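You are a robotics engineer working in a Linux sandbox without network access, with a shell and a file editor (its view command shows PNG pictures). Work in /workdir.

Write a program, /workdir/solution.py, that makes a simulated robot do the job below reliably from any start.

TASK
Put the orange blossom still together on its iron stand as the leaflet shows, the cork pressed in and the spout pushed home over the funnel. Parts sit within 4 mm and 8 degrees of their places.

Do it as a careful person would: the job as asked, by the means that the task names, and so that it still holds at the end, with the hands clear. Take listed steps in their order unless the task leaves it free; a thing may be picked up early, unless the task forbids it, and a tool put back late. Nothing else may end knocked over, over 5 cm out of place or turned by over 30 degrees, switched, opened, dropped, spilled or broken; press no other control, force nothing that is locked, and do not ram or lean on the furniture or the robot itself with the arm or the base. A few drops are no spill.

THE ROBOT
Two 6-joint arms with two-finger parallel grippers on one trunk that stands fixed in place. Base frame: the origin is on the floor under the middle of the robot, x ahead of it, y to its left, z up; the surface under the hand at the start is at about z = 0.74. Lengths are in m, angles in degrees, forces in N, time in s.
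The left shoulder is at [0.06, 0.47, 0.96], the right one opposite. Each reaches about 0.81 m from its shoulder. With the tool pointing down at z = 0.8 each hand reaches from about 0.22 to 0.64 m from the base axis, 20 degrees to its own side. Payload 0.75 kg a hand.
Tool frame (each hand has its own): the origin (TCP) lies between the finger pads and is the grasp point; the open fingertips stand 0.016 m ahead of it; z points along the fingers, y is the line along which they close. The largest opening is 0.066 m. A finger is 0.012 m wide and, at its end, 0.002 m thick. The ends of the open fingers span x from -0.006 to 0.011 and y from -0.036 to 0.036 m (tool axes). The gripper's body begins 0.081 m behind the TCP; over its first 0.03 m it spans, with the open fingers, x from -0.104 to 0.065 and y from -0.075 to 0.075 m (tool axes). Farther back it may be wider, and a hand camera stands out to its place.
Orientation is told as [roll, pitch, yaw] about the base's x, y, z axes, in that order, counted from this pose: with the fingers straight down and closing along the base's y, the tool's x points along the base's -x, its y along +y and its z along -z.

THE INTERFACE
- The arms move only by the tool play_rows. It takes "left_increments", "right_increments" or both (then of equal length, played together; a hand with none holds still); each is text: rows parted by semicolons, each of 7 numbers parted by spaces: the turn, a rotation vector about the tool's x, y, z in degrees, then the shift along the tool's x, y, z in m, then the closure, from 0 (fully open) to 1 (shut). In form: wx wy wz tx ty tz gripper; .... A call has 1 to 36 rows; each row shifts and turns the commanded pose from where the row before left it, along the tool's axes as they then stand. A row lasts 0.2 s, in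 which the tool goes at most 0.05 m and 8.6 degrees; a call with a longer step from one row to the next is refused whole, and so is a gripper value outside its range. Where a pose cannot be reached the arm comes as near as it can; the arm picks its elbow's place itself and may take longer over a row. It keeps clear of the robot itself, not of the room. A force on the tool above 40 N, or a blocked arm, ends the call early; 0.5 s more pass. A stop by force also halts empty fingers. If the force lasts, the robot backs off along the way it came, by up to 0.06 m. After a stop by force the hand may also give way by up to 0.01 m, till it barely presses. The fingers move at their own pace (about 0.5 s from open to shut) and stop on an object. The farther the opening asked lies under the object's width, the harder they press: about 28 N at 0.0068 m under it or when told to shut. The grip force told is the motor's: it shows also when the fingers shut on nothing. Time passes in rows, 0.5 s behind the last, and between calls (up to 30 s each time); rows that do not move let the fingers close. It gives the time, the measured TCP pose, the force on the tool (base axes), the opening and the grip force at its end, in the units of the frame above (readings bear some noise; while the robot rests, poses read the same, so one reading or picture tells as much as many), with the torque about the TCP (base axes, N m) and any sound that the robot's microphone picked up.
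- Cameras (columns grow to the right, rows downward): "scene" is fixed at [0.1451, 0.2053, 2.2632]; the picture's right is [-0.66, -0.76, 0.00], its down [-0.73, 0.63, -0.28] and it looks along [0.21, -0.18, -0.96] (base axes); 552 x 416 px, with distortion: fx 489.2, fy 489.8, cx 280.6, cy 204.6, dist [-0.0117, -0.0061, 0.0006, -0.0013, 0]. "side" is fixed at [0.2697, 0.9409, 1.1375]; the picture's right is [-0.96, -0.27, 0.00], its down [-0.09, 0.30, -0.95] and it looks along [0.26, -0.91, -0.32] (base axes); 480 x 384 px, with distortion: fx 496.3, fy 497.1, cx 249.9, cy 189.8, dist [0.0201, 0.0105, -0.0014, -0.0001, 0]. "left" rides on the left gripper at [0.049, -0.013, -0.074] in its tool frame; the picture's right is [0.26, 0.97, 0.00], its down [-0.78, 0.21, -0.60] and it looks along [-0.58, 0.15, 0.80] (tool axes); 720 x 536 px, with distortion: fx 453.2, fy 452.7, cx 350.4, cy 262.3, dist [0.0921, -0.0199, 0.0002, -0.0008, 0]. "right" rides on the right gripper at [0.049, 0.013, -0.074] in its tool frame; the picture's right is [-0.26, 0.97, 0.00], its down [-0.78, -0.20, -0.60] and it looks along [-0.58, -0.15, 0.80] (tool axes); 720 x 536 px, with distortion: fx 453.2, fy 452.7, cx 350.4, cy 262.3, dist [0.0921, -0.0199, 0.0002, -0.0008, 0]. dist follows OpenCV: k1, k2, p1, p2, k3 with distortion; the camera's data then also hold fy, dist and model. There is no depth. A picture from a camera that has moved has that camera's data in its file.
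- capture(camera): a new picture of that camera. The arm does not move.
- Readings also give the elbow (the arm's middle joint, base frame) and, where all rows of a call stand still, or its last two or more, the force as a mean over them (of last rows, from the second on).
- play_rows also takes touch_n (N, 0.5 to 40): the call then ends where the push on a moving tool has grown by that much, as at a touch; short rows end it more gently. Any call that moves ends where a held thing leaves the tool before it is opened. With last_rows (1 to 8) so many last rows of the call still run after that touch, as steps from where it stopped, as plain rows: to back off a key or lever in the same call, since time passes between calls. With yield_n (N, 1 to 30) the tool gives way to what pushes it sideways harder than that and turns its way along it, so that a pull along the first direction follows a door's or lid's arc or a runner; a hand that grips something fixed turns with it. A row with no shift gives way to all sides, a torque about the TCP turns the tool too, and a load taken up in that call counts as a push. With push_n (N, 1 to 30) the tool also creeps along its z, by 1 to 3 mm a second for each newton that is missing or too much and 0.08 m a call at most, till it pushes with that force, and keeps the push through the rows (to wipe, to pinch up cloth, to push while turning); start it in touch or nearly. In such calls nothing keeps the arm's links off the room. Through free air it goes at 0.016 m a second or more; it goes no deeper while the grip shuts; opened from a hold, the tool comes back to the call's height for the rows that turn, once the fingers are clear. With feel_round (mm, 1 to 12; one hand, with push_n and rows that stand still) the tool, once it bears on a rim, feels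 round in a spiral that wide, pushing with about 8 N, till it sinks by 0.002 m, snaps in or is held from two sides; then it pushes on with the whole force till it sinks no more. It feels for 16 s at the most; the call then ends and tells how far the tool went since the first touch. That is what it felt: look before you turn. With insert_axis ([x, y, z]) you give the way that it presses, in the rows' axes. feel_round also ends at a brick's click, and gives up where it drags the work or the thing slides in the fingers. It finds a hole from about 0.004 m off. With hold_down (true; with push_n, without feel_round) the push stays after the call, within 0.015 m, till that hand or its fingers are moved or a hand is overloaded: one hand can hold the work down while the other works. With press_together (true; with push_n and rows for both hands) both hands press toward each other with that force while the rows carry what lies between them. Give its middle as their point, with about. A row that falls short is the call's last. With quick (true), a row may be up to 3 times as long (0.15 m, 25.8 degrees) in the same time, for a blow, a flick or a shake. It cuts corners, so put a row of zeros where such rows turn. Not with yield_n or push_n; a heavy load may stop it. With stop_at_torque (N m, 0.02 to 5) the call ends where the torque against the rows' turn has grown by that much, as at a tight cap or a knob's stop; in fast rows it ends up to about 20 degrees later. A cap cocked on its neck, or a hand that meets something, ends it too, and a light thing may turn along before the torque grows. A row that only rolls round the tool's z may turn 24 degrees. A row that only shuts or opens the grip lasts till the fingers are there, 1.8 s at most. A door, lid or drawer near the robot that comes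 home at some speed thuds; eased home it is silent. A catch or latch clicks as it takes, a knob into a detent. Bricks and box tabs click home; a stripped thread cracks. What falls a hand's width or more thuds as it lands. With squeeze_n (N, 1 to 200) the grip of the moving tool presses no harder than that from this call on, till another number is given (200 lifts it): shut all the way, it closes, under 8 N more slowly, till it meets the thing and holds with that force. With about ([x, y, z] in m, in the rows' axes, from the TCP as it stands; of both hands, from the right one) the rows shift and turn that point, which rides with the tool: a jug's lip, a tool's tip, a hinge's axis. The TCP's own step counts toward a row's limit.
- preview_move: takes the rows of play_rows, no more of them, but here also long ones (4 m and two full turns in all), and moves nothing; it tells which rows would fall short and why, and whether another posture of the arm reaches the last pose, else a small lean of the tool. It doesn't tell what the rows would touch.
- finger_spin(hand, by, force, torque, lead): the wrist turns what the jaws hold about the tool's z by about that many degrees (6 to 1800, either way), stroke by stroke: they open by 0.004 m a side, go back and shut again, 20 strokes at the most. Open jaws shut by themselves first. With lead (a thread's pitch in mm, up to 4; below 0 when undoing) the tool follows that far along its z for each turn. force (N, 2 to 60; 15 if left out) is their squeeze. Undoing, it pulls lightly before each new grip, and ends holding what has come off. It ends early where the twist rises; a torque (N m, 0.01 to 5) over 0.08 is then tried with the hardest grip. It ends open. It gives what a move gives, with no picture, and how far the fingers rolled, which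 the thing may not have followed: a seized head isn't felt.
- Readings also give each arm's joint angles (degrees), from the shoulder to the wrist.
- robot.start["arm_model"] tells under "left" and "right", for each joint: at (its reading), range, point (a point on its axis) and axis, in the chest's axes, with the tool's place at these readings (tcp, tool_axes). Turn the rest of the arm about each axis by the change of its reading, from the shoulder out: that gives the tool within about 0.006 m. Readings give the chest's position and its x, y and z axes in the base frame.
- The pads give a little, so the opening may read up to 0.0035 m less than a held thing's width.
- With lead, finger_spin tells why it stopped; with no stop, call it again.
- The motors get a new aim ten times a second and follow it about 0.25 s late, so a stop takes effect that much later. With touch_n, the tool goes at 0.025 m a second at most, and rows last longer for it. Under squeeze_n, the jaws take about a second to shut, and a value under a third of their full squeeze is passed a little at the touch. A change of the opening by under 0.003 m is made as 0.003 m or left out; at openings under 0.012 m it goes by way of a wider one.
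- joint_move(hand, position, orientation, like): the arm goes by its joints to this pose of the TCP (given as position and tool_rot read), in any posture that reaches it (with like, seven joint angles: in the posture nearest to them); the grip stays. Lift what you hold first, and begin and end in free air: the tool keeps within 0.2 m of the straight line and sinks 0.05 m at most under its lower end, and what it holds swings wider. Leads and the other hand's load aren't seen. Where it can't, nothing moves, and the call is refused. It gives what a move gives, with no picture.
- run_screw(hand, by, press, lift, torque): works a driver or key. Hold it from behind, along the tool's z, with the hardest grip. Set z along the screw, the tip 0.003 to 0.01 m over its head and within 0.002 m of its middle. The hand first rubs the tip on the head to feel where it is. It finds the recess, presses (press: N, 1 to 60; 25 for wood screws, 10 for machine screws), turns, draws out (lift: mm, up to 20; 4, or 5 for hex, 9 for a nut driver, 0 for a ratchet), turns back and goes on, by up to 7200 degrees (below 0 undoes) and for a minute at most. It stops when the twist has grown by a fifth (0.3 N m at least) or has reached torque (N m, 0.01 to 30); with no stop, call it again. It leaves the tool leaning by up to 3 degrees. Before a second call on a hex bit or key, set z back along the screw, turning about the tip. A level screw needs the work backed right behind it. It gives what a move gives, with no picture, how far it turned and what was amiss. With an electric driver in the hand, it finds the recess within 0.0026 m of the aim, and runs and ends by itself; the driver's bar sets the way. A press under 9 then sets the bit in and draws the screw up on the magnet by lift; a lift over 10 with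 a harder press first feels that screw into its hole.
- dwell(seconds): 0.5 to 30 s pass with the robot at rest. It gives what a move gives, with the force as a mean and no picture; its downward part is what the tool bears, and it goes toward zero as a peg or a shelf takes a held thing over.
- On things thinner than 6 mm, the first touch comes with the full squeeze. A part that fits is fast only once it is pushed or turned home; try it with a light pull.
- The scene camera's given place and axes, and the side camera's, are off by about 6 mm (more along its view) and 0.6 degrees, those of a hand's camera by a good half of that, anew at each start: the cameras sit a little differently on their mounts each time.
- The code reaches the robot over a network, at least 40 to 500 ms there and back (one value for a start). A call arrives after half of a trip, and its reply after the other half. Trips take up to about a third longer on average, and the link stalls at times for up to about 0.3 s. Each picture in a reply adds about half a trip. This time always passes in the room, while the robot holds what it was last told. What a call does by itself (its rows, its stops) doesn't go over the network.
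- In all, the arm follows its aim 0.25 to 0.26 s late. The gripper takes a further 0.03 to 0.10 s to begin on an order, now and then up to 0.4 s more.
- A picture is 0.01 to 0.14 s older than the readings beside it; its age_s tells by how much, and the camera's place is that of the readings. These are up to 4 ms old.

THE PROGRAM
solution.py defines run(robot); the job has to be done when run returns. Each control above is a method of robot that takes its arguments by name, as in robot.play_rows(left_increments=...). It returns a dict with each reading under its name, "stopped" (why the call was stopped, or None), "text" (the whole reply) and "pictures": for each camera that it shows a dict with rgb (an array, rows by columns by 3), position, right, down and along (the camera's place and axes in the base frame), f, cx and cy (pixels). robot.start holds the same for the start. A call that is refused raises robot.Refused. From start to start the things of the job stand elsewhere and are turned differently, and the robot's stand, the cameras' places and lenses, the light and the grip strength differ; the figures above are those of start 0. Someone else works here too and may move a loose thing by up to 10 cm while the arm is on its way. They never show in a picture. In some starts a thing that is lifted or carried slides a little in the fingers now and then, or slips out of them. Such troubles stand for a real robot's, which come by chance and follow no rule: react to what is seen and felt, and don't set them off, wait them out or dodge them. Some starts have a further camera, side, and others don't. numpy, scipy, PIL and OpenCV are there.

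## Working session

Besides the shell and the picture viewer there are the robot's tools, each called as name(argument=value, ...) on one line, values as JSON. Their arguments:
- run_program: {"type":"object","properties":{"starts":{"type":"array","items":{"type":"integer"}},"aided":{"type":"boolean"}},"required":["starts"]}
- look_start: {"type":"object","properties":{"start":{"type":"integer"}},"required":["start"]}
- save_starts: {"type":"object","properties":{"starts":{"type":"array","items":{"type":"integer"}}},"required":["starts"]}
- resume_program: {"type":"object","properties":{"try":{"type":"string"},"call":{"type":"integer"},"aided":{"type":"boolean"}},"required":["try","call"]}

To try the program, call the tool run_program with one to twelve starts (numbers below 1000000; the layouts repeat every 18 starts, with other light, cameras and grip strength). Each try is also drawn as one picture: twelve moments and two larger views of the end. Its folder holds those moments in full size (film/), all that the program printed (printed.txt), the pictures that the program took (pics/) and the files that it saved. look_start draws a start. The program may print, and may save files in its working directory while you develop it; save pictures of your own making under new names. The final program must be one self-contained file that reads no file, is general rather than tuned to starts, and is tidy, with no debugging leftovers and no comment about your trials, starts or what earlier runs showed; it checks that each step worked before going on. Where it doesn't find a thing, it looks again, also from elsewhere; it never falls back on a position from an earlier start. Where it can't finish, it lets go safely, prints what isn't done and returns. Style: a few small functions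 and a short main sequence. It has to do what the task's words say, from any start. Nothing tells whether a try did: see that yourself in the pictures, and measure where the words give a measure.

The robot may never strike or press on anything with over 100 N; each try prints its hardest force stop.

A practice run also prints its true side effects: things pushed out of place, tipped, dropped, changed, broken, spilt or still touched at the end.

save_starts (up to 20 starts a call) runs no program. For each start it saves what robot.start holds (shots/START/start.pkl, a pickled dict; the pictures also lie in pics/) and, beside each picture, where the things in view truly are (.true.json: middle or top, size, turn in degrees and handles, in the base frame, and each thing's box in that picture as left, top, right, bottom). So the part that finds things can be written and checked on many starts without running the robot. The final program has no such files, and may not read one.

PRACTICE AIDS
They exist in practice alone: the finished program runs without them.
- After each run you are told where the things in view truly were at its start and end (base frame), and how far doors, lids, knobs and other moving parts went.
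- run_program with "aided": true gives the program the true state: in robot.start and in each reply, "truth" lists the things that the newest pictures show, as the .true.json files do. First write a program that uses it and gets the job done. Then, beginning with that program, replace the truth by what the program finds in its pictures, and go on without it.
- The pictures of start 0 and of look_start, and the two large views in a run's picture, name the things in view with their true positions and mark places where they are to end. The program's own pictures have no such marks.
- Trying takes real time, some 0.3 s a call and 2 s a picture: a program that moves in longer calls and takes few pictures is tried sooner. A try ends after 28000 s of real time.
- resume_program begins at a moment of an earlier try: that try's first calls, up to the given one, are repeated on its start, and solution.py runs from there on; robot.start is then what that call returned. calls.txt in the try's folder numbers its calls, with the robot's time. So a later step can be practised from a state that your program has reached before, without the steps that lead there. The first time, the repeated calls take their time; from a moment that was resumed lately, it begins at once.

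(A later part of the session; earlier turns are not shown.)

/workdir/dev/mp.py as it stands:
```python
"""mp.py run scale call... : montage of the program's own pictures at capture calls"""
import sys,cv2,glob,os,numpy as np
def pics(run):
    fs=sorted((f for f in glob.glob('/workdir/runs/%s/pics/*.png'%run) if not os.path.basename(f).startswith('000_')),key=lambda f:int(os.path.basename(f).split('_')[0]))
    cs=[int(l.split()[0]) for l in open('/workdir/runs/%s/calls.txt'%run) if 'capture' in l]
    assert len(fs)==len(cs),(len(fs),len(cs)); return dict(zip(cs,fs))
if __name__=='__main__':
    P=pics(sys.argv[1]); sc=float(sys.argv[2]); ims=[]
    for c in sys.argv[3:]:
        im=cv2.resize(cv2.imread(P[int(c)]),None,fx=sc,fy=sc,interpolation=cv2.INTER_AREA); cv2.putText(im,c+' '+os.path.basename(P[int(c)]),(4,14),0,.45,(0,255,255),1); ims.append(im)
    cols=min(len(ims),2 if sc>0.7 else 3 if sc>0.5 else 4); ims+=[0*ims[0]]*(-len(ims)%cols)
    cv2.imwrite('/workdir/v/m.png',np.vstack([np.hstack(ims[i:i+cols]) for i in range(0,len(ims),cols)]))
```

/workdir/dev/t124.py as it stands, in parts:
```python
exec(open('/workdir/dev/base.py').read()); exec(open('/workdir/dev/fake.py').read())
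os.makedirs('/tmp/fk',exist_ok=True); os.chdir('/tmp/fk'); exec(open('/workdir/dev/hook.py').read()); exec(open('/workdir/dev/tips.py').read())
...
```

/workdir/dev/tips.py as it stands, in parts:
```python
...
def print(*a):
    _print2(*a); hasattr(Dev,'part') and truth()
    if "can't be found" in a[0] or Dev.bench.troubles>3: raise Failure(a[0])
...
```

```bash
cd /workdir; cat src/k_seat.py src/m_main.py
```

```text
# ---------------------------------------------------------------- seating parts

HARDEST = 36   # N, as the motors tell it
TIP = mm(4, 0, 16)


def ideal(part):
    """A part's pose if it and all under it sat just in the middle of their seats."""
    return ideal(part.parent) @ part.kind.seat if part.parent else part.at


def displaced(bench):
    """Whether the stand is still empty, and has left the place to which it was brought."""
    stand = bench.parts["stand"]
    return bench.parts[ORDER[0]].parent is not stand and (stand.lost or misfit(stand, bench.berth)[0] > 0.025)


class Seating:
    """Brings a held part into its seat, under the other hand's camera."""

    def __init__(self, bench, leg, inward):
        self.bench, self.leg, self.arm, self.helper, self.part = bench, leg, leg.arm, bench.other(leg.arm), leg.arm.held
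        entry = self.part.kind.seat[:3, :3] @ self.part.kind.entry[:3, 3]
        self.way, self.depth, self.inward, self.bearings = unit(entry), norm(entry), inward, []
        # Heavy parts are set down firmly, light ones so as not to drag their support; the cork is pressed home later.
        self.end = -0.002 if self.part.name in WEIGHTS else 0.003 if self.part.name == "cork" else 0.0005

    def target(self, off):
        """The part's pose that far short of its seat. Once inside, it keeps to the side where the still's axis is."""
        inside = off < self.depth - 0.003
        return shifted(self.leg.support.at @ pose(off * self.way) @ self.leg.local, self.inward * inside)

    def offset(self):
        """How far the part's foot is short of its seat and beside the way to it, and how far the part is turned."""
        along = (apply(inv(self.leg.support.at), self.part.at[:3, 3]) - self.leg.local[:3, 3]) @ self.way
        return along, norm((self.part.at - self.target(along))[:3, 3]), misfit(self.part, self.target(0))[2]

    def advance(self, off, pace=0.003):
        """Takes the part to its target, spun or leant by a few degrees where the arm wouldn't reach otherwise."""
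        arm, at = self.arm, self.target(off)
        axis = unit(np.cross(UP, shoulder(arm.side) - at[:3, 3]))
        turns = np.radians(np.c_[*grid(range(5), (0, 4, -4, 8, -8) if self.part.round else 0)]) @ (axis, UP)
        tools = np.array([nudged(at, (0, 0, 0, *by)) for by in turns]) @ arm.grip
        self.bench.move({arm: tools[np.minimum(arm.leeway(arm.solve(tools)), -1).argmax()]}, pace)

    def watch(self, off):
        """Takes the other hand's camera to a new view of the part's foot."""
        reach, steepness = 0.15 + 1.3 * self.part.shape.radius, 40 if self.part.name == "cooler" else 25
        self.arm.bound = self.target(0) @ self.arm.grip
        foot = self.target(off)[:3, 3]
        self.bearings.append(self.bench.watch(self.helper, foot, reach, steepness, self.bearings[-2:]))

    def look(self, slip=SLIP / 4):
        """Finds the part and its support with both hands' cameras, allowing for a slide in the fingers."""
        stand, seen = self.bench.parts["stand"], []
        if self.part.name == "spout" and self.offset()[0] > self.depth:
            self.part.loosen_roll(6)   # its round sleeve rolls between the pads
        for more in (1, 4, 10):
            if self.part not in seen:
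                self.arm.pad.loosen(slip * more)
            elif more > 1:
                stand.loosen(more * spread((2, 2, 0), (0, 0, 1)))
            seen = self.bench.look(self.helper) + self.bench.look(self.arm)
            if not self.arm.holds():
                raise Trouble(f"the {self.part.name} has left the fingers")
            if displaced(self.bench):
                raise Trouble("the stand isn't where it was")
            if self.part in seen and (self.leg.support in seen or self.leg.support.parent in seen):
                return
        raise Trouble(f"the {self.part.name} doesn't show over its seat")

    def line_up(self):
        """Holds the part just off its entry, as seen from two sides."""
        for off, slip in ((0.018, SLIP / 2), (0.007, SLIP / 4)):
            self.watch(self.depth + off)
            self.look(slip)
            self.advance(self.depth + off, 0.006)
        for _ in range(5):
            self.look()
            along, across, turned = self.offset()
            if across < 0.0014 and along < self.depth + 0.009 and turned < 2.5:
                break
            self.advance(self.depth + 0.005)
        self.arm.free_sag = self.arm.sag

    def lower(self):
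        """Moves the part in by short steps, till it goes no farther."""
        stuck = 0
        for _ in range(30):
            before = self.offset()[0]
            self.advance(max(before - (0.006 if before > self.depth - 0.008 else 0.01), self.end))
            stuck = stuck + 1 if before - self.offset()[0] < 0.0015 else 0
            if stuck == 2 or self.offset()[0] < self.end + 0.0007:
                break
        self.arm.tool.loosen(WOBBLE / 2)

    def rise(self, off):
        self.bench.relax(self.arm)
        way = self.leg.support.at[:3, :3] @ self.way
        self.bench.move({self.arm: shifted(self.arm.tool.at, way * (off - self.offset()[0]))}, within=0.003, tries=2)

    def true_enough(self, attempt):
        """Whether the part lies well enough in its seat, asking less with each attempt."""
        _, across, turned = self.offset()
        swung = abs(heading((inv(self.target(0)) @ self.part.at)[:3, 0])) * (self.part.name == "cooler")
        return self.part.name in ("cork", "spout") or (   # their fit guides these two
            across < 0.002 + 0.0005 * attempt and turned < 3.5 + 0.5 * attempt and swung < 1 + 0.5 * attempt)

    def run(self):
        """Seats the part and lets it go once it is seen to sit; tells whether it still shows then."""
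        self.bench.travel(self.arm, self.target(self.depth + 0.04) @ self.arm.grip)
        self.line_up()
        for attempt in range(5):
            self.lower()
            self.look(SLIP / 2)
            short = self.offset()[0] - max(self.end, 0.0005)
            if short < 0.002 and self.true_enough(attempt):
                let_go(self.bench, self.arm, self.leg.support)
                settle(self.leg.support)
                return self.part in self.bench.look(self.helper) + self.bench.look(self.arm)
            if short < (0.002 if attempt % 2 else 0.005):
                self.rise(max(self.end, 0) + 0.005)
            else:
                self.rise(self.depth + 0.016)
                self.line_up()
        raise Trouble(f"the {self.part.name} doesn't go into its seat")


def sits(bench, part, slack=0):
    """Whether a part is in its seat."""
    support = bench.parts[part.kind.support]
    across, height, turned = misfit(part, support.at @ part.kind.seat)
    widest = 0.0027 if part.name == "spout" else 0.0035
    return part.parent is support and across < widest + slack and abs(height) < 0.004 and turned < 6.5


def settle(part):
    """Takes a part in its seat and those under it to stand square, but perhaps nudged a little."""
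    if part.parent is None:
        return part.loosen(spread((1, 1, 0), (0, 0, 0.5)))
    settle(part.parent)
    seat, middle = part.kind.seat, part.shape.middle
    shift = np.clip(apply(part.local, middle) - apply(seat, middle), -0.003, 0.003) * (1, 1, 0)
    yaw = 0 if part.round else heading(part.local[:3, 0])
    unsure = spread((1.2, 1.2, 0.4), (0.15, 0.15, 0 if part.round else 1.5))
    part.put(part.parent, shifted(seat @ turn(2, yaw), shift), spread(1.5, 4) if part.name == "spout" else unsure)


def gauge(bench, part):
    """Looks at the still from two sides; gives the shift that brings the next part in its stack nearer to its axis."""
    support, arm = bench.parts[part.kind.support], bench.arms[0]
    if part.name not in STACKED:
        return np.zeros(3)
    settle(support)
    bench.park(bench.other(arm))
    for side in (90, 180):
        along = heading(bench.parts["stand"].at[:3, 0]) - side
        bench.watch(arm, bench.parts["boiler"].middle(), 0.38, 35, seek=[along])
        bench.look(arm)
    return np.clip(0.7 * (ideal(support) - support.at)[:3, 3], -0.0012, 0.0012) * (1, 1, 0)


def carry(bench, part, leg, inward=0):
    """Takes a part to the end of a leg; tells whether it was seen in its seat then."""
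    if leg.ease < BARELY:
        raise Trouble(f"no hand can carry the {part.name}")
    take(bench, leg.arm, part, leg.grip)
    lift(bench, leg.arm)
    return Seating(bench, leg, inward).run() if leg.support else set_down(bench, leg.arm, leg.local)


def make_ready(bench, part):
    """Finds a part on the table, turns it over if it is upset, and slides it nearer if it is too far off to lift."""
    inspect(bench, part)
    if part.name in UPSET and part.at[2, :3] @ part.kind.rests[0][2, :3] < -0.5:
        part.kind = UPSET[part.name]
        carry(bench, part, Planner(bench, part).tipping())
        give_up_for_lost(part)
        inspect(bench, part)
    drag = Planner(bench, part).drag()
    if drag:
        arm, grip, track, swept = drag
        for other in swept:
            persist(bench, put_aside, other, [apply(track, part.shape.skin * (1, 1, 0)).reshape(-1, 3)])
        pull(bench, arm, part, grip, track)
        inspect(bench, part)


def put_aside(bench, part, keep_off=()):
    make_ready(bench, part)
    carry(bench, part, Planner(bench, part).aside(keep_off))
    return True


def sort_out(bench, part):
    """While the still isn't yet in the way, moves a part to where one hand can later take it to its seat."""
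    later = Planner(bench, part).foresight()
    ease, stranded = later.to_seat(part.at).ease, later.reach(part.at) < DOABLE
    if ease > 0.35 or Planner(bench, part).aside().ease < max(ease + 0.15, DOABLE + (0 if stranded else 0.05)):
        return True
    return not put_aside(bench, part)


def found_seated(bench, part):
    """Has a close look at a part that may be on its support already; tells whether it sits."""
    settle(part.parent)
    part.loosen(spread(3, 3))
    if not review(bench, part):
        give_up_for_lost(part)
    return sits(bench, part)


def bring(bench, part):
    """Makes room at a part's seat and carries it there, or a stage nearer; tells whether it sits."""
    survey(bench)
    if displaced(bench):
        persist(bench, shift_stand, bench.parts["stand"])
    hindering, keep_off = Planner(bench, part).hindrances()
    for other in hindering:
        persist(bench, put_aside, other, keep_off)
    inward = gauge(bench, part)
    if part.parent is None:
        make_ready(bench, part)
    return carry(bench, part, Planner(bench, part).plan(), inward) and sits(bench, part)


def fit(bench, part):
    """Tries to get a part into its seat; tells whether it sits."""
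    seated = part.parent and found_seated(bench, part) or bring(bench, part)
    if seated:
        settle(part)
    return seated


def press_down(bench, arm):
    """Pushes down harder and harder, till something snaps home or gives way."""
    start, arm.free_sag = arm.tool.at, arm.sag
    for _ in range(45):
        sunk = (start - arm.tool.at)[2, 3]
        if bench.snapped or sunk > 0.014 or abs(arm.force[2]) > HARDEST:
            break
        bench.move({arm: shifted(start, -(sunk + 0.003) * UP)}, 0.002)
    bench.relax(arm)
    bench.move({arm: shifted(arm.tool.at, 0.04 * UP)}, 0.008)


def press_cork(bench, cork):
    """Presses the cork home from above, with the fingertips; tells whether it has snapped in."""
    if bench.snapped:
        return True
    if bench.troubles:
        persist(bench, fit, cork)
    tools = mm(0, 0, 27) @ pointing(*grid(range(0, 360, 15), (0, 10, 20, 30), (0, 180))) @ inv(TIP)
    room = Room(bench, [cork])
    eases = {arm: np.minimum(*(ease_of(arm, cork.at @ mm(0, 0, z) @ tools, 0.03, room) for z in (0, 40)))
             - 0.5 * tools[:, 2, 2] + 0.05 * bench.whim(len(tools)) for arm in bench.arms}
    arm = max(eases, key=lambda arm: eases[arm].max())
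    tool = tools[eases[arm].argmax()]
    bench.park(bench.other(arm))
    arm.opening = 0.03
    bench.travel(arm, cork.at @ mm(0, 0, 40) @ tool)
    sight(bench, arm, cork)
    bench.move({arm: cork.at @ mm(0, 0, 14) @ tool}, 0.008, 0.003, tries=2)
    sight(bench, arm, cork)
    bench.grip(arm, 0.004)
    bench.move({arm: cork.at @ mm(0, 0, 5) @ tool}, within=0.002, tries=3)
    press_down(bench, arm)
    settle(cork)
    if not bench.snapped:
        raise Trouble("the cork didn't snap home")
    return True


# ---------------------------------------------------------------- when something goes wrong

def give_up_for_lost(part):
    """Takes a part to have fallen on the table, somewhere under where it was."""
    part.put(None, shifted(part.at, (TABLE - part.skin()[:, 2].min()) * UP), 0)
    part.kind, part.lost, part.fallen = KINDS[part.name], True, True


def allow_for_fall(bench, part):
    """A part that has left the fingers may lie in or on its seat if it was over that, else on the table."""
    support = bench.parts.get(part.kind.support)
    if support and misfit(part, support.at @ part.kind.seat)[0] < 0.02 + 0.5 * part.shape.radius:
        part.put(support, part.kind.seat, spread((8, 8, 5), (6, 6, 0 if part.round else 10)))
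    else:
        give_up_for_lost(part)


def put_back(bench, arm):
    """Gets rid of a held part: leaves it where it rests, else puts it down on the table."""
    part, support = arm.held, bench.parts.get(arm.held.kind.support)
    across, height, turned = misfit(part, support.at @ part.kind.seat) if support else (np.inf,) * 3
    if across < 0.006 and height < 0.004 and turned < 10:
        let_go(bench, arm, support)
    elif support is None or part.skin()[:, 2].min() < TABLE + 0.006:
        let_go(bench, arm, None)
    else:
        if Room(bench, [part]).around(part.skin(), 0).min() < 0.01:
            lift(bench, arm)
        set_down(bench, arm, Planner(bench, part).resting(arm))


def free_hands(bench):
    """Gets both hands empty and clear of what they were at."""
    for arm in bench.arms:
        if arm.holds():
            bench.relax(arm)
            put_back(bench, arm)
        elif arm.held or arm.opening < WIDEST:
            if arm.held:
                allow_for_fall(bench, arm.held)
            arm.held = None
            bench.relax(arm)
            bench.grip(arm, max(arm.opening, arm.gap + LEAVING))
            back_off(bench, arm)
    return True


def persist(bench, step, *details):
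    """Repeats a step till it tells that it is done, and sorts out what goes wrong meanwhile."""
    before, tidy, why = bench.troubles, True, "it doesn't come out right"
    for _ in range(10):
        try:
            if not tidy:
                free_hands(bench)
            tidy = True
            if step(bench, *details):
                bench.troubles = before
                return
        except (Trouble, ValueError, cv2.error) as trouble:   # the last two come of a view with nothing to fit
            bench.troubles, tidy, why = bench.troubles + 1, False, trouble
            print(f"Trying again: {why}.")
    raise Failure(why)


# ---------------------------------------------------------------- the job

def get_ready(bench):
    """Learns how the cameras sit, and where everything lies."""
    if not bench.troubles:
        for arm in bench.arms:
            bench.calibrate(arm)
    survey(bench, 6)
    return True


def look_over(bench):
    """Checks the finished still, and seats again what has shifted and carries nothing; tells whether all sits."""
    parts = [bench.parts[name] for name in ORDER]
    for part in parts:
        part.loosen(spread(1.5, 1))
    if not review(bench, parts[-1]):
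        persist(bench, fit, parts[-1])
    for part in parts:
        if part.name in ("lid", "funnel", "spout") and not sits(bench, part):
            persist(bench, fit, part)
            return False
        if not sits(bench, part, 0.003):
            raise Trouble(f"the {part.name} doesn't sit well")
    return True


def withdraw(bench):
    """Leaves both hands open and away from the still."""
    free_hands(bench)
    for arm in bench.arms:
        arm.opening = WIDEST
        bench.park(arm)
    return True


def job(parts):
    """The steps in the leaflet's order: the name of each, its function, and the part that it deals with."""
    steps = [("finding the parts", get_ready), ("placing the stand", shift_stand, parts["stand"])]
    for name in ORDER:
        if name in ("boiler", "cooler"):
            steps += [(f"laying out the {late}", sort_out, parts[late]) for late in ("cork", *LEFT_OF_STILL)]
        steps.append((f"seating the {name}", fit, parts[name]))
        if name == "cork":
            steps.append(("pressing the cork in", press_cork, parts[name]))
    return [*steps, ("the last check", look_over)]


def run(robot):
    bench = Bench(robot)
    steps = job(bench.parts)
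    try:
        while steps:
            persist(bench, *steps[0][1:])
            del steps[0]
    except Failure as why:
        print(f"Giving up: {why}. Not done: {', '.join(step[0] for step in steps)}.")
    try:
        persist(bench, withdraw)
    except Failure as why:
        print(f"The hands could not be drawn clear: {why}.")
```

```bash
cd /workdir; cat > dev/mt.py <<'E'
"""mt.py run scale t0 t1 [every] : montage of the program's own pictures between two robot times"""
import sys,cv2,os,numpy as np
sys.path.insert(0,'/workdir/dev')
from mp import pics
run,sc,t0,t1=sys.argv[1],float(sys.argv[2]),float(sys.argv[3]),float(sys.argv[4]); ev=int(sys.argv[5]) if len(sys.argv)>5 else 1
P=pics(run); T={int(l.split()[0]):float(l.split()[1]) for l in open('/workdir/runs/%s/calls.txt'%run) if l.split()[0].isdigit()}
cs=[c for c in P if t0<=T[c]<=t1][::ev]; ims=[]
for c in cs:
    im=cv2.resize(cv2.imread(P[c]),(int(720*sc),int(536*sc)),interpolation=cv2.INTER_AREA); cv2.putText(im,'%d %.0fs %s'%(c,T[c],os.path.basename(P[c]).split('_')[1][:1]),(4,14),0,.45,(0,255,255),1); ims.append(im)
cols=int(1500/(720*sc)); ims+=[0*ims[0]]*(-len(ims)%cols)
cv2.imwrite(sys.argv[6] if len(sys.argv)>6 else '/workdir/v/m.png',np.vstack([np.hstack(ims[i:i+cols]) for i in range(0,len(ims),cols)])); print(len(cs))
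E
python3 dev/mt.py 034_start208 0.29 690 1080 1
```

```text
59
```

View /workdir/v/m.png

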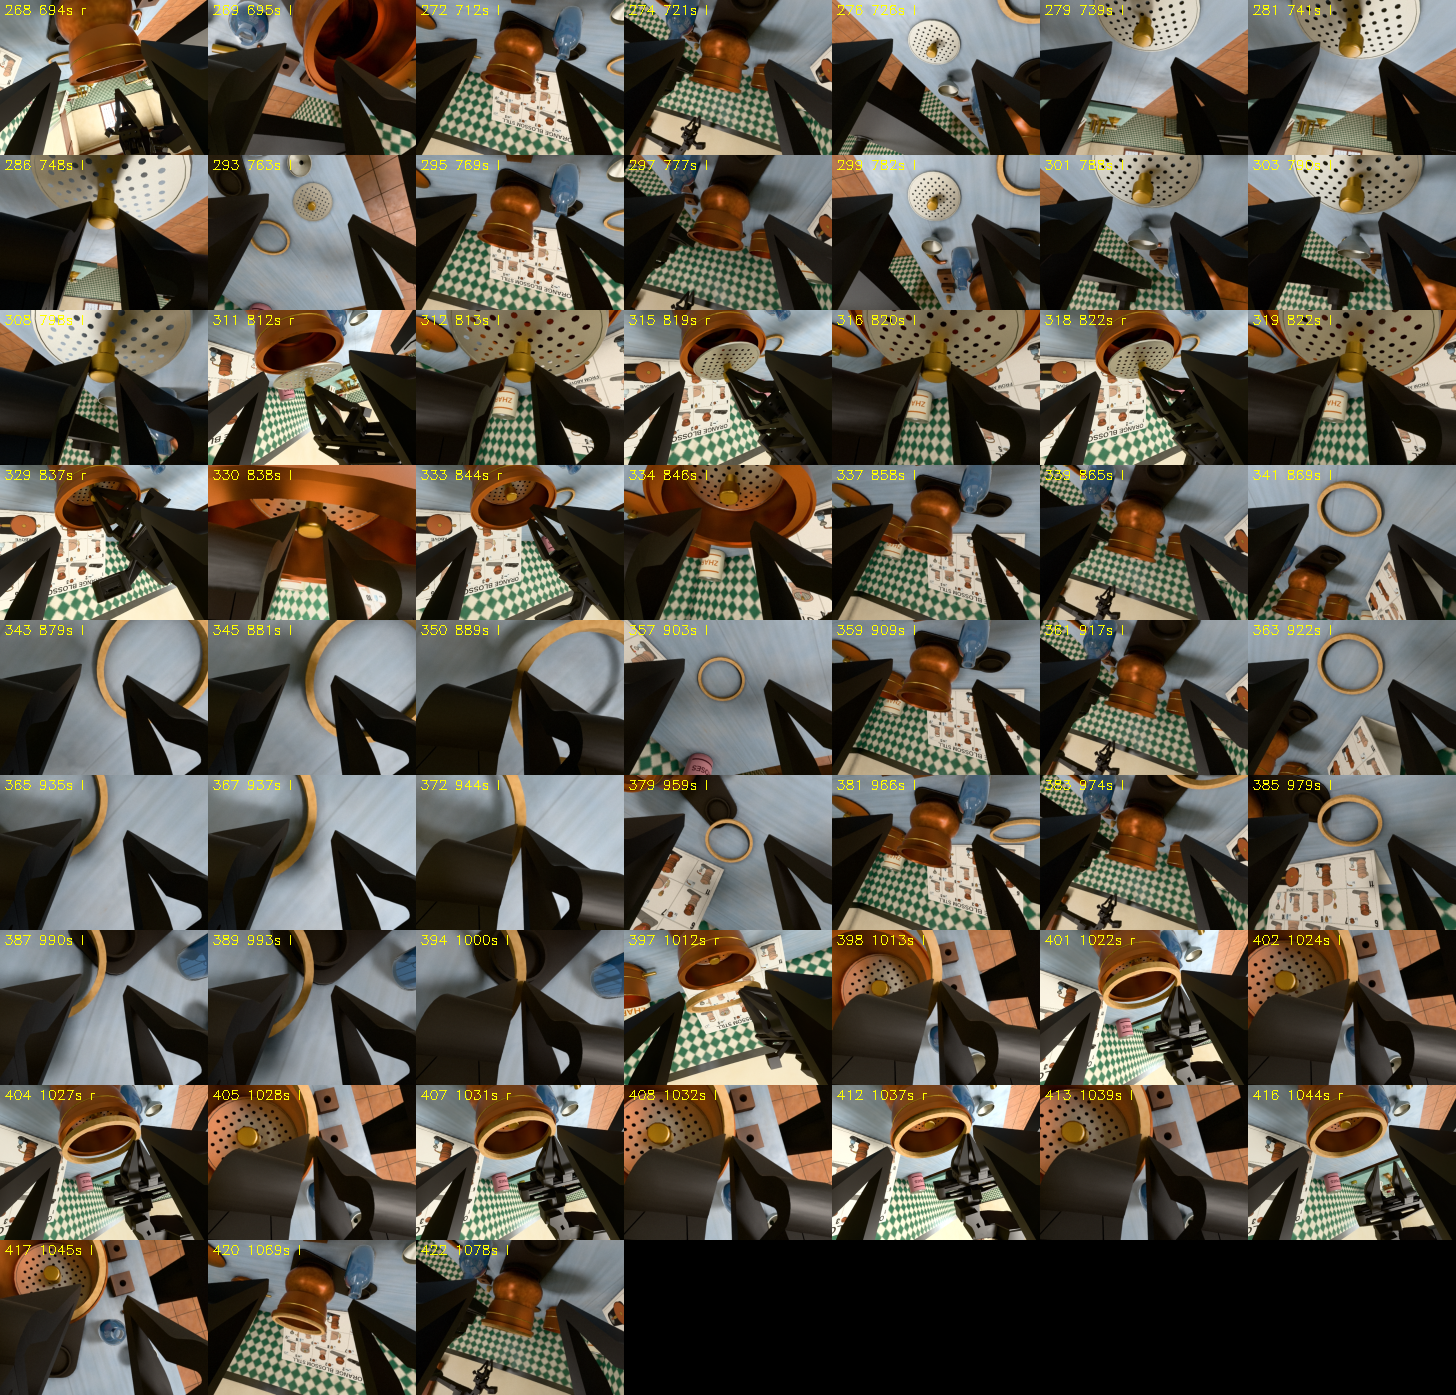

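```bash
cd /workdir; ls /tmp/*.txt | head -30; cat > dev/bias.py <<'E'
import sys,numpy as np
R={}
for f in sys.argv[1:]:
  for l in open(f):
    v=list(map(float,l.split())); n=int(v[0]); v=v[1:]
    c=lambda i:complex(v[i],v[i+1]); st,ys=c(0),v[2]; P=dict(boiler=c(3),pan=c(5),sieve=c(7),ring=c(9),cooler=c(11),lid=c(14),bottle=c(16),funnel=c(18),spout=c(20),cork=c(22)); yc=v[13]
    es,ec=np.exp(1j*np.radians(ys)),np.exp(1j*np.radians(yc)); ax=st-60*es; cax=P['cooler']-5*ec
    W=dict(boiler=ax,pan=ax,sieve=ax,ring=ax,cooler=ax+5*es,lid=ax,bottle=st+90*es,funnel=st+90*es,spout=ax+113*es,cork=ax-86.2*es)
    S=dict(boiler=ax,pan=P['boiler'],sieve=P['pan'],ring=P['pan'],cooler=P['pan']+5*ec,lid=cax,bottle=W['bottle'],funnel=P['bottle'],spout=cax+113*ec,cork=cax-86.2*ec)
    for k in P: R.setdefault(k,[]).append(((P[k]-W[k])/es,(P[k]-S[k])/es))
    R.setdefault('yaw',[]).append((yc-ys,0))
for k,v in R.items():
    v=np.array(v); print('%-7s'%k,' | '.join('along %5.1f±%.1f across %5.1f±%.1f max %.1f'%(x.real.mean(),x.real.std(),x.imag.mean(),x.imag.std(),abs(x).max()) for x in v.T))
E
python3 dev/bias.py /tmp/b34.txt; python3 dev/mt.py 034_start201 0.25 380 800 1 /workdir/v/m1.png; python3 dev/mt.py 034_start202 0.25 680 1100 1 /workdir/v/m2.png
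```

```text
/tmp/a.txt
/tmp/a0.txt
/tmp/a1.txt
/tmp/a8.txt
/tmp/b.txt
/tmp/b29.txt
/tmp/b34.txt
/tmp/f0.txt
/tmp/f1.txt
/tmp/f11.txt
/tmp/f4.txt
/tmp/log.txt
/tmp/o5.txt
/tmp/o6.txt
/tmp/old6.txt
boiler  along   0.3±0.8 across  -1.0±0.9 max 3.0 | along   0.3±0.8 across  -1.0±0.9 max 3.0
pan     along   0.5±0.4 across  -1.0±0.9 max 2.6 | along   0.3±0.7 across   0.0±0.8 max 1.4
sieve   along   0.3±0.9 across  -0.4±1.1 max 2.2 | along  -0.3±1.0 across   0.6±0.6 max 2.2
ring    along   0.8±0.6 across  -1.3±1.3 max 4.6 | along   0.3±0.5 across  -0.3±0.8 max 2.0
cooler  along  -0.1±0.9 across  -1.0±1.0 max 3.1 | along  -0.6±0.8 across  -0.1±0.8 max 2.0
lid     along   0.0±0.9 across  -0.6±1.1 max 3.0 | along   0.1±0.3 across   0.4±0.5 max 1.6
bottle  along   0.2±0.7 across   0.5±0.9 max 2.0 | along   0.2±0.7 across   0.5±0.9 max 2.0
funnel  along   0.2±0.9 across   0.3±1.0 max 2.4 | along  -0.1±0.6 across  -0.2±0.7 max 1.4
spout   along   0.7±0.8 across  -0.1±1.3 max 2.4 | along   0.8±0.8 across   0.1±1.0 max 2.9
cork    along   0.7±0.8 across  -1.7±1.7 max 6.2 | along   0.8±0.4 across  -0.0±0.7 max 1.6
yaw     along   0.4±0.8 across   0.0±0.0 max 2.0 | along   0.0±0.0 across   0.0±0.0 max 0.0
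49
61
```

View /workdir/v/m1.png

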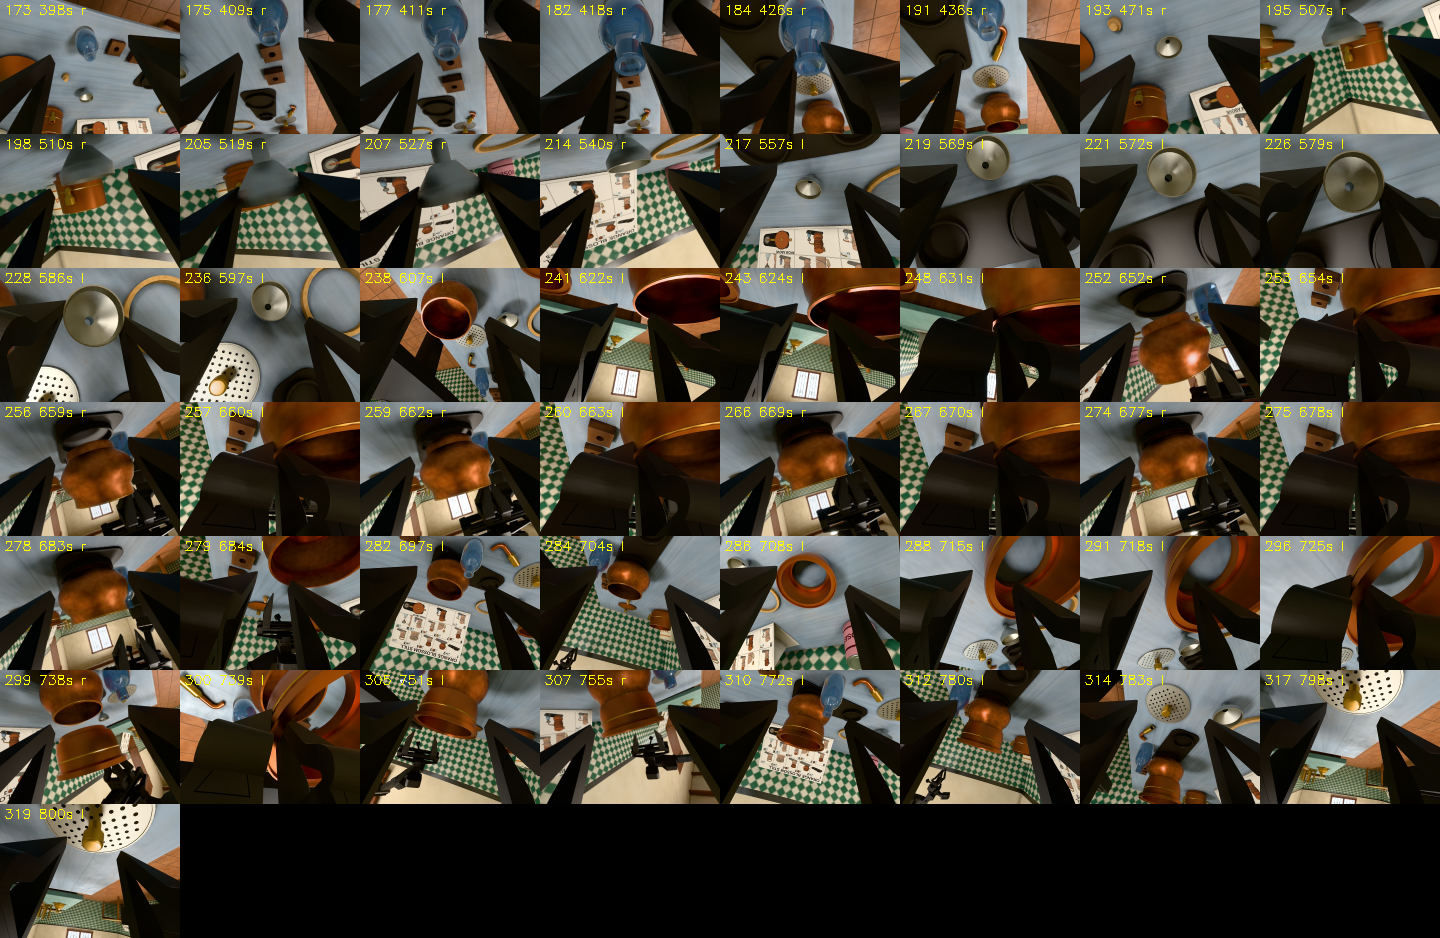

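View /workdir/v/m2.png

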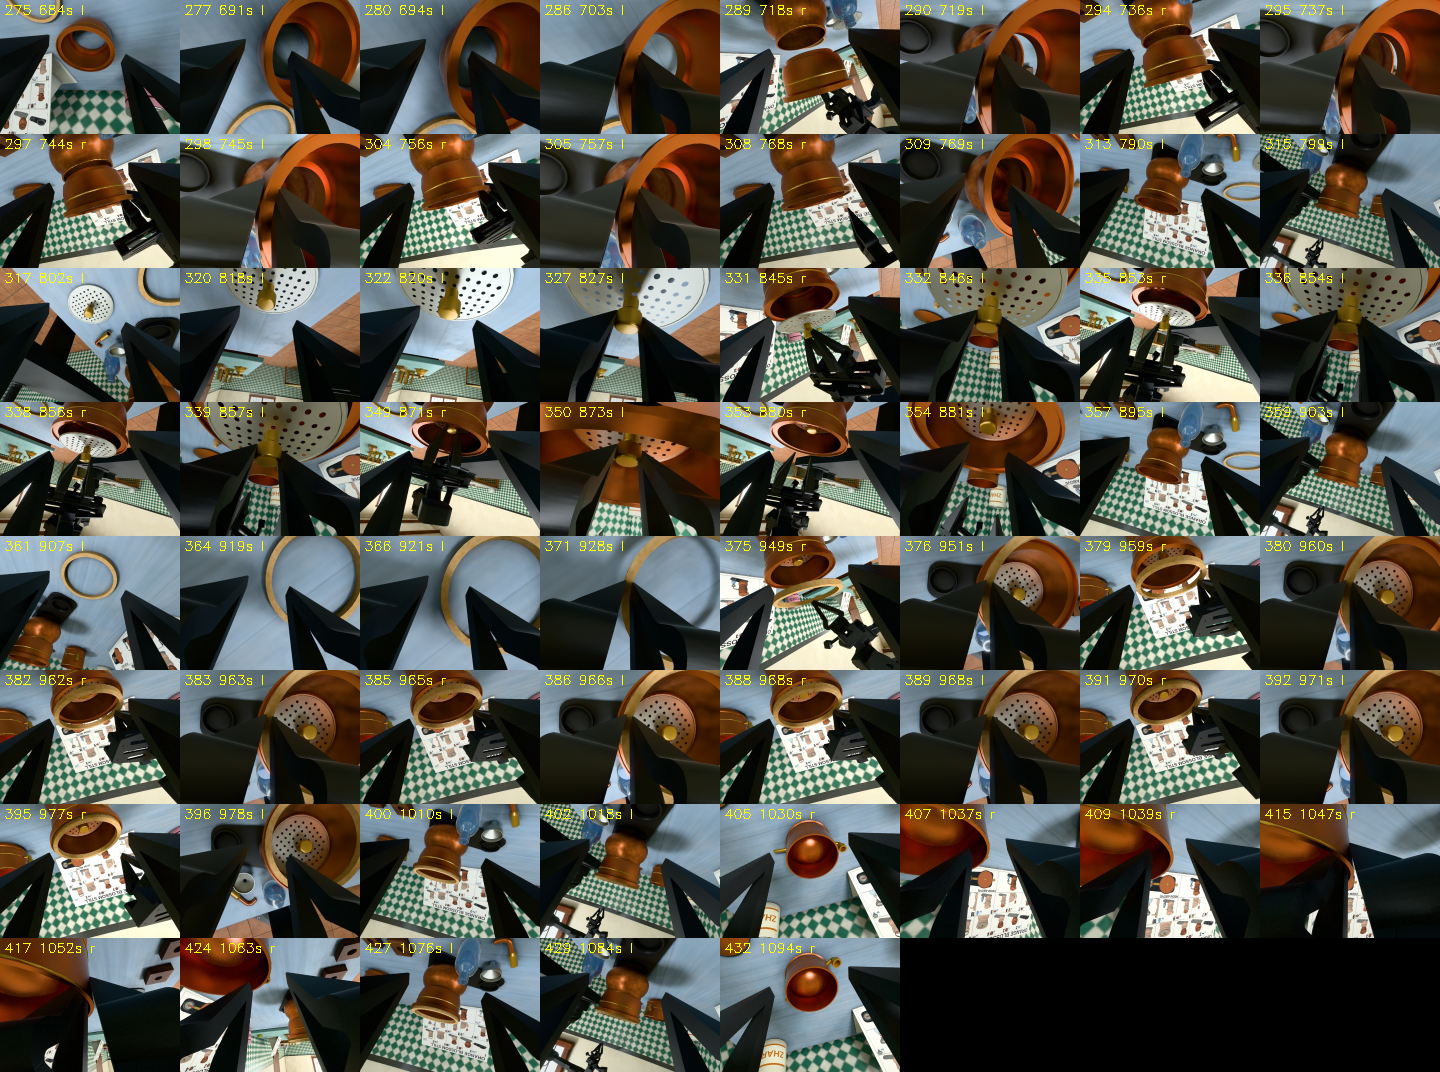

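```bash
cd /workdir; python3 dev/bias.py /tmp/b29.txt; python3 dev/mt.py 034_start202 0.22 0 680 1 /workdir/v/m1.png; python3 dev/mt.py 034_start202 0.22 1100 1710 1 /workdir/v/m2.png
```

```text
boiler  along  -0.1±1.2 across  -0.7±0.8 max 2.8 | along  -0.1±1.2 across  -0.7±0.8 max 2.8
pan     along   0.4±1.2 across  -1.1±1.0 max 3.3 | along   0.5±1.0 across  -0.4±0.7 max 2.2
sieve   along   0.0±1.6 across  -1.0±1.1 max 3.3 | along  -0.3±1.1 across   0.1±0.5 max 2.2
ring    along   0.8±1.2 across  -1.3±1.5 max 3.7 | along   0.5±0.5 across  -0.2±0.7 max 1.4
cooler  along   0.1±1.2 across  -1.2±1.1 max 3.3 | along  -0.2±0.6 across  -0.1±0.8 max 1.5
lid     along   0.6±1.1 across  -0.8±1.0 max 3.3 | along   0.5±0.7 across   0.5±0.7 max 1.9
bottle  along  -0.3±0.7 across   0.3±1.1 max 2.1 | along  -0.3±0.7 across   0.3±1.1 max 2.1
funnel  along  -0.9±0.6 across  -0.2±1.3 max 3.1 | along  -0.6±0.6 across  -0.4±0.7 max 1.4
spout   along   0.7±1.3 across  -0.4±2.1 max 5.7 | along   0.6±0.4 across  -0.0±1.0 max 1.7
cork    along   1.0±1.3 across  -1.5±1.2 max 4.5 | along   0.9±0.3 across   0.4±0.4 max 1.5
yaw     along   0.5±0.8 across   0.0±0.0 max 2.0 | along   0.0±0.0 across   0.0±0.0 max 0.0
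77
97
```

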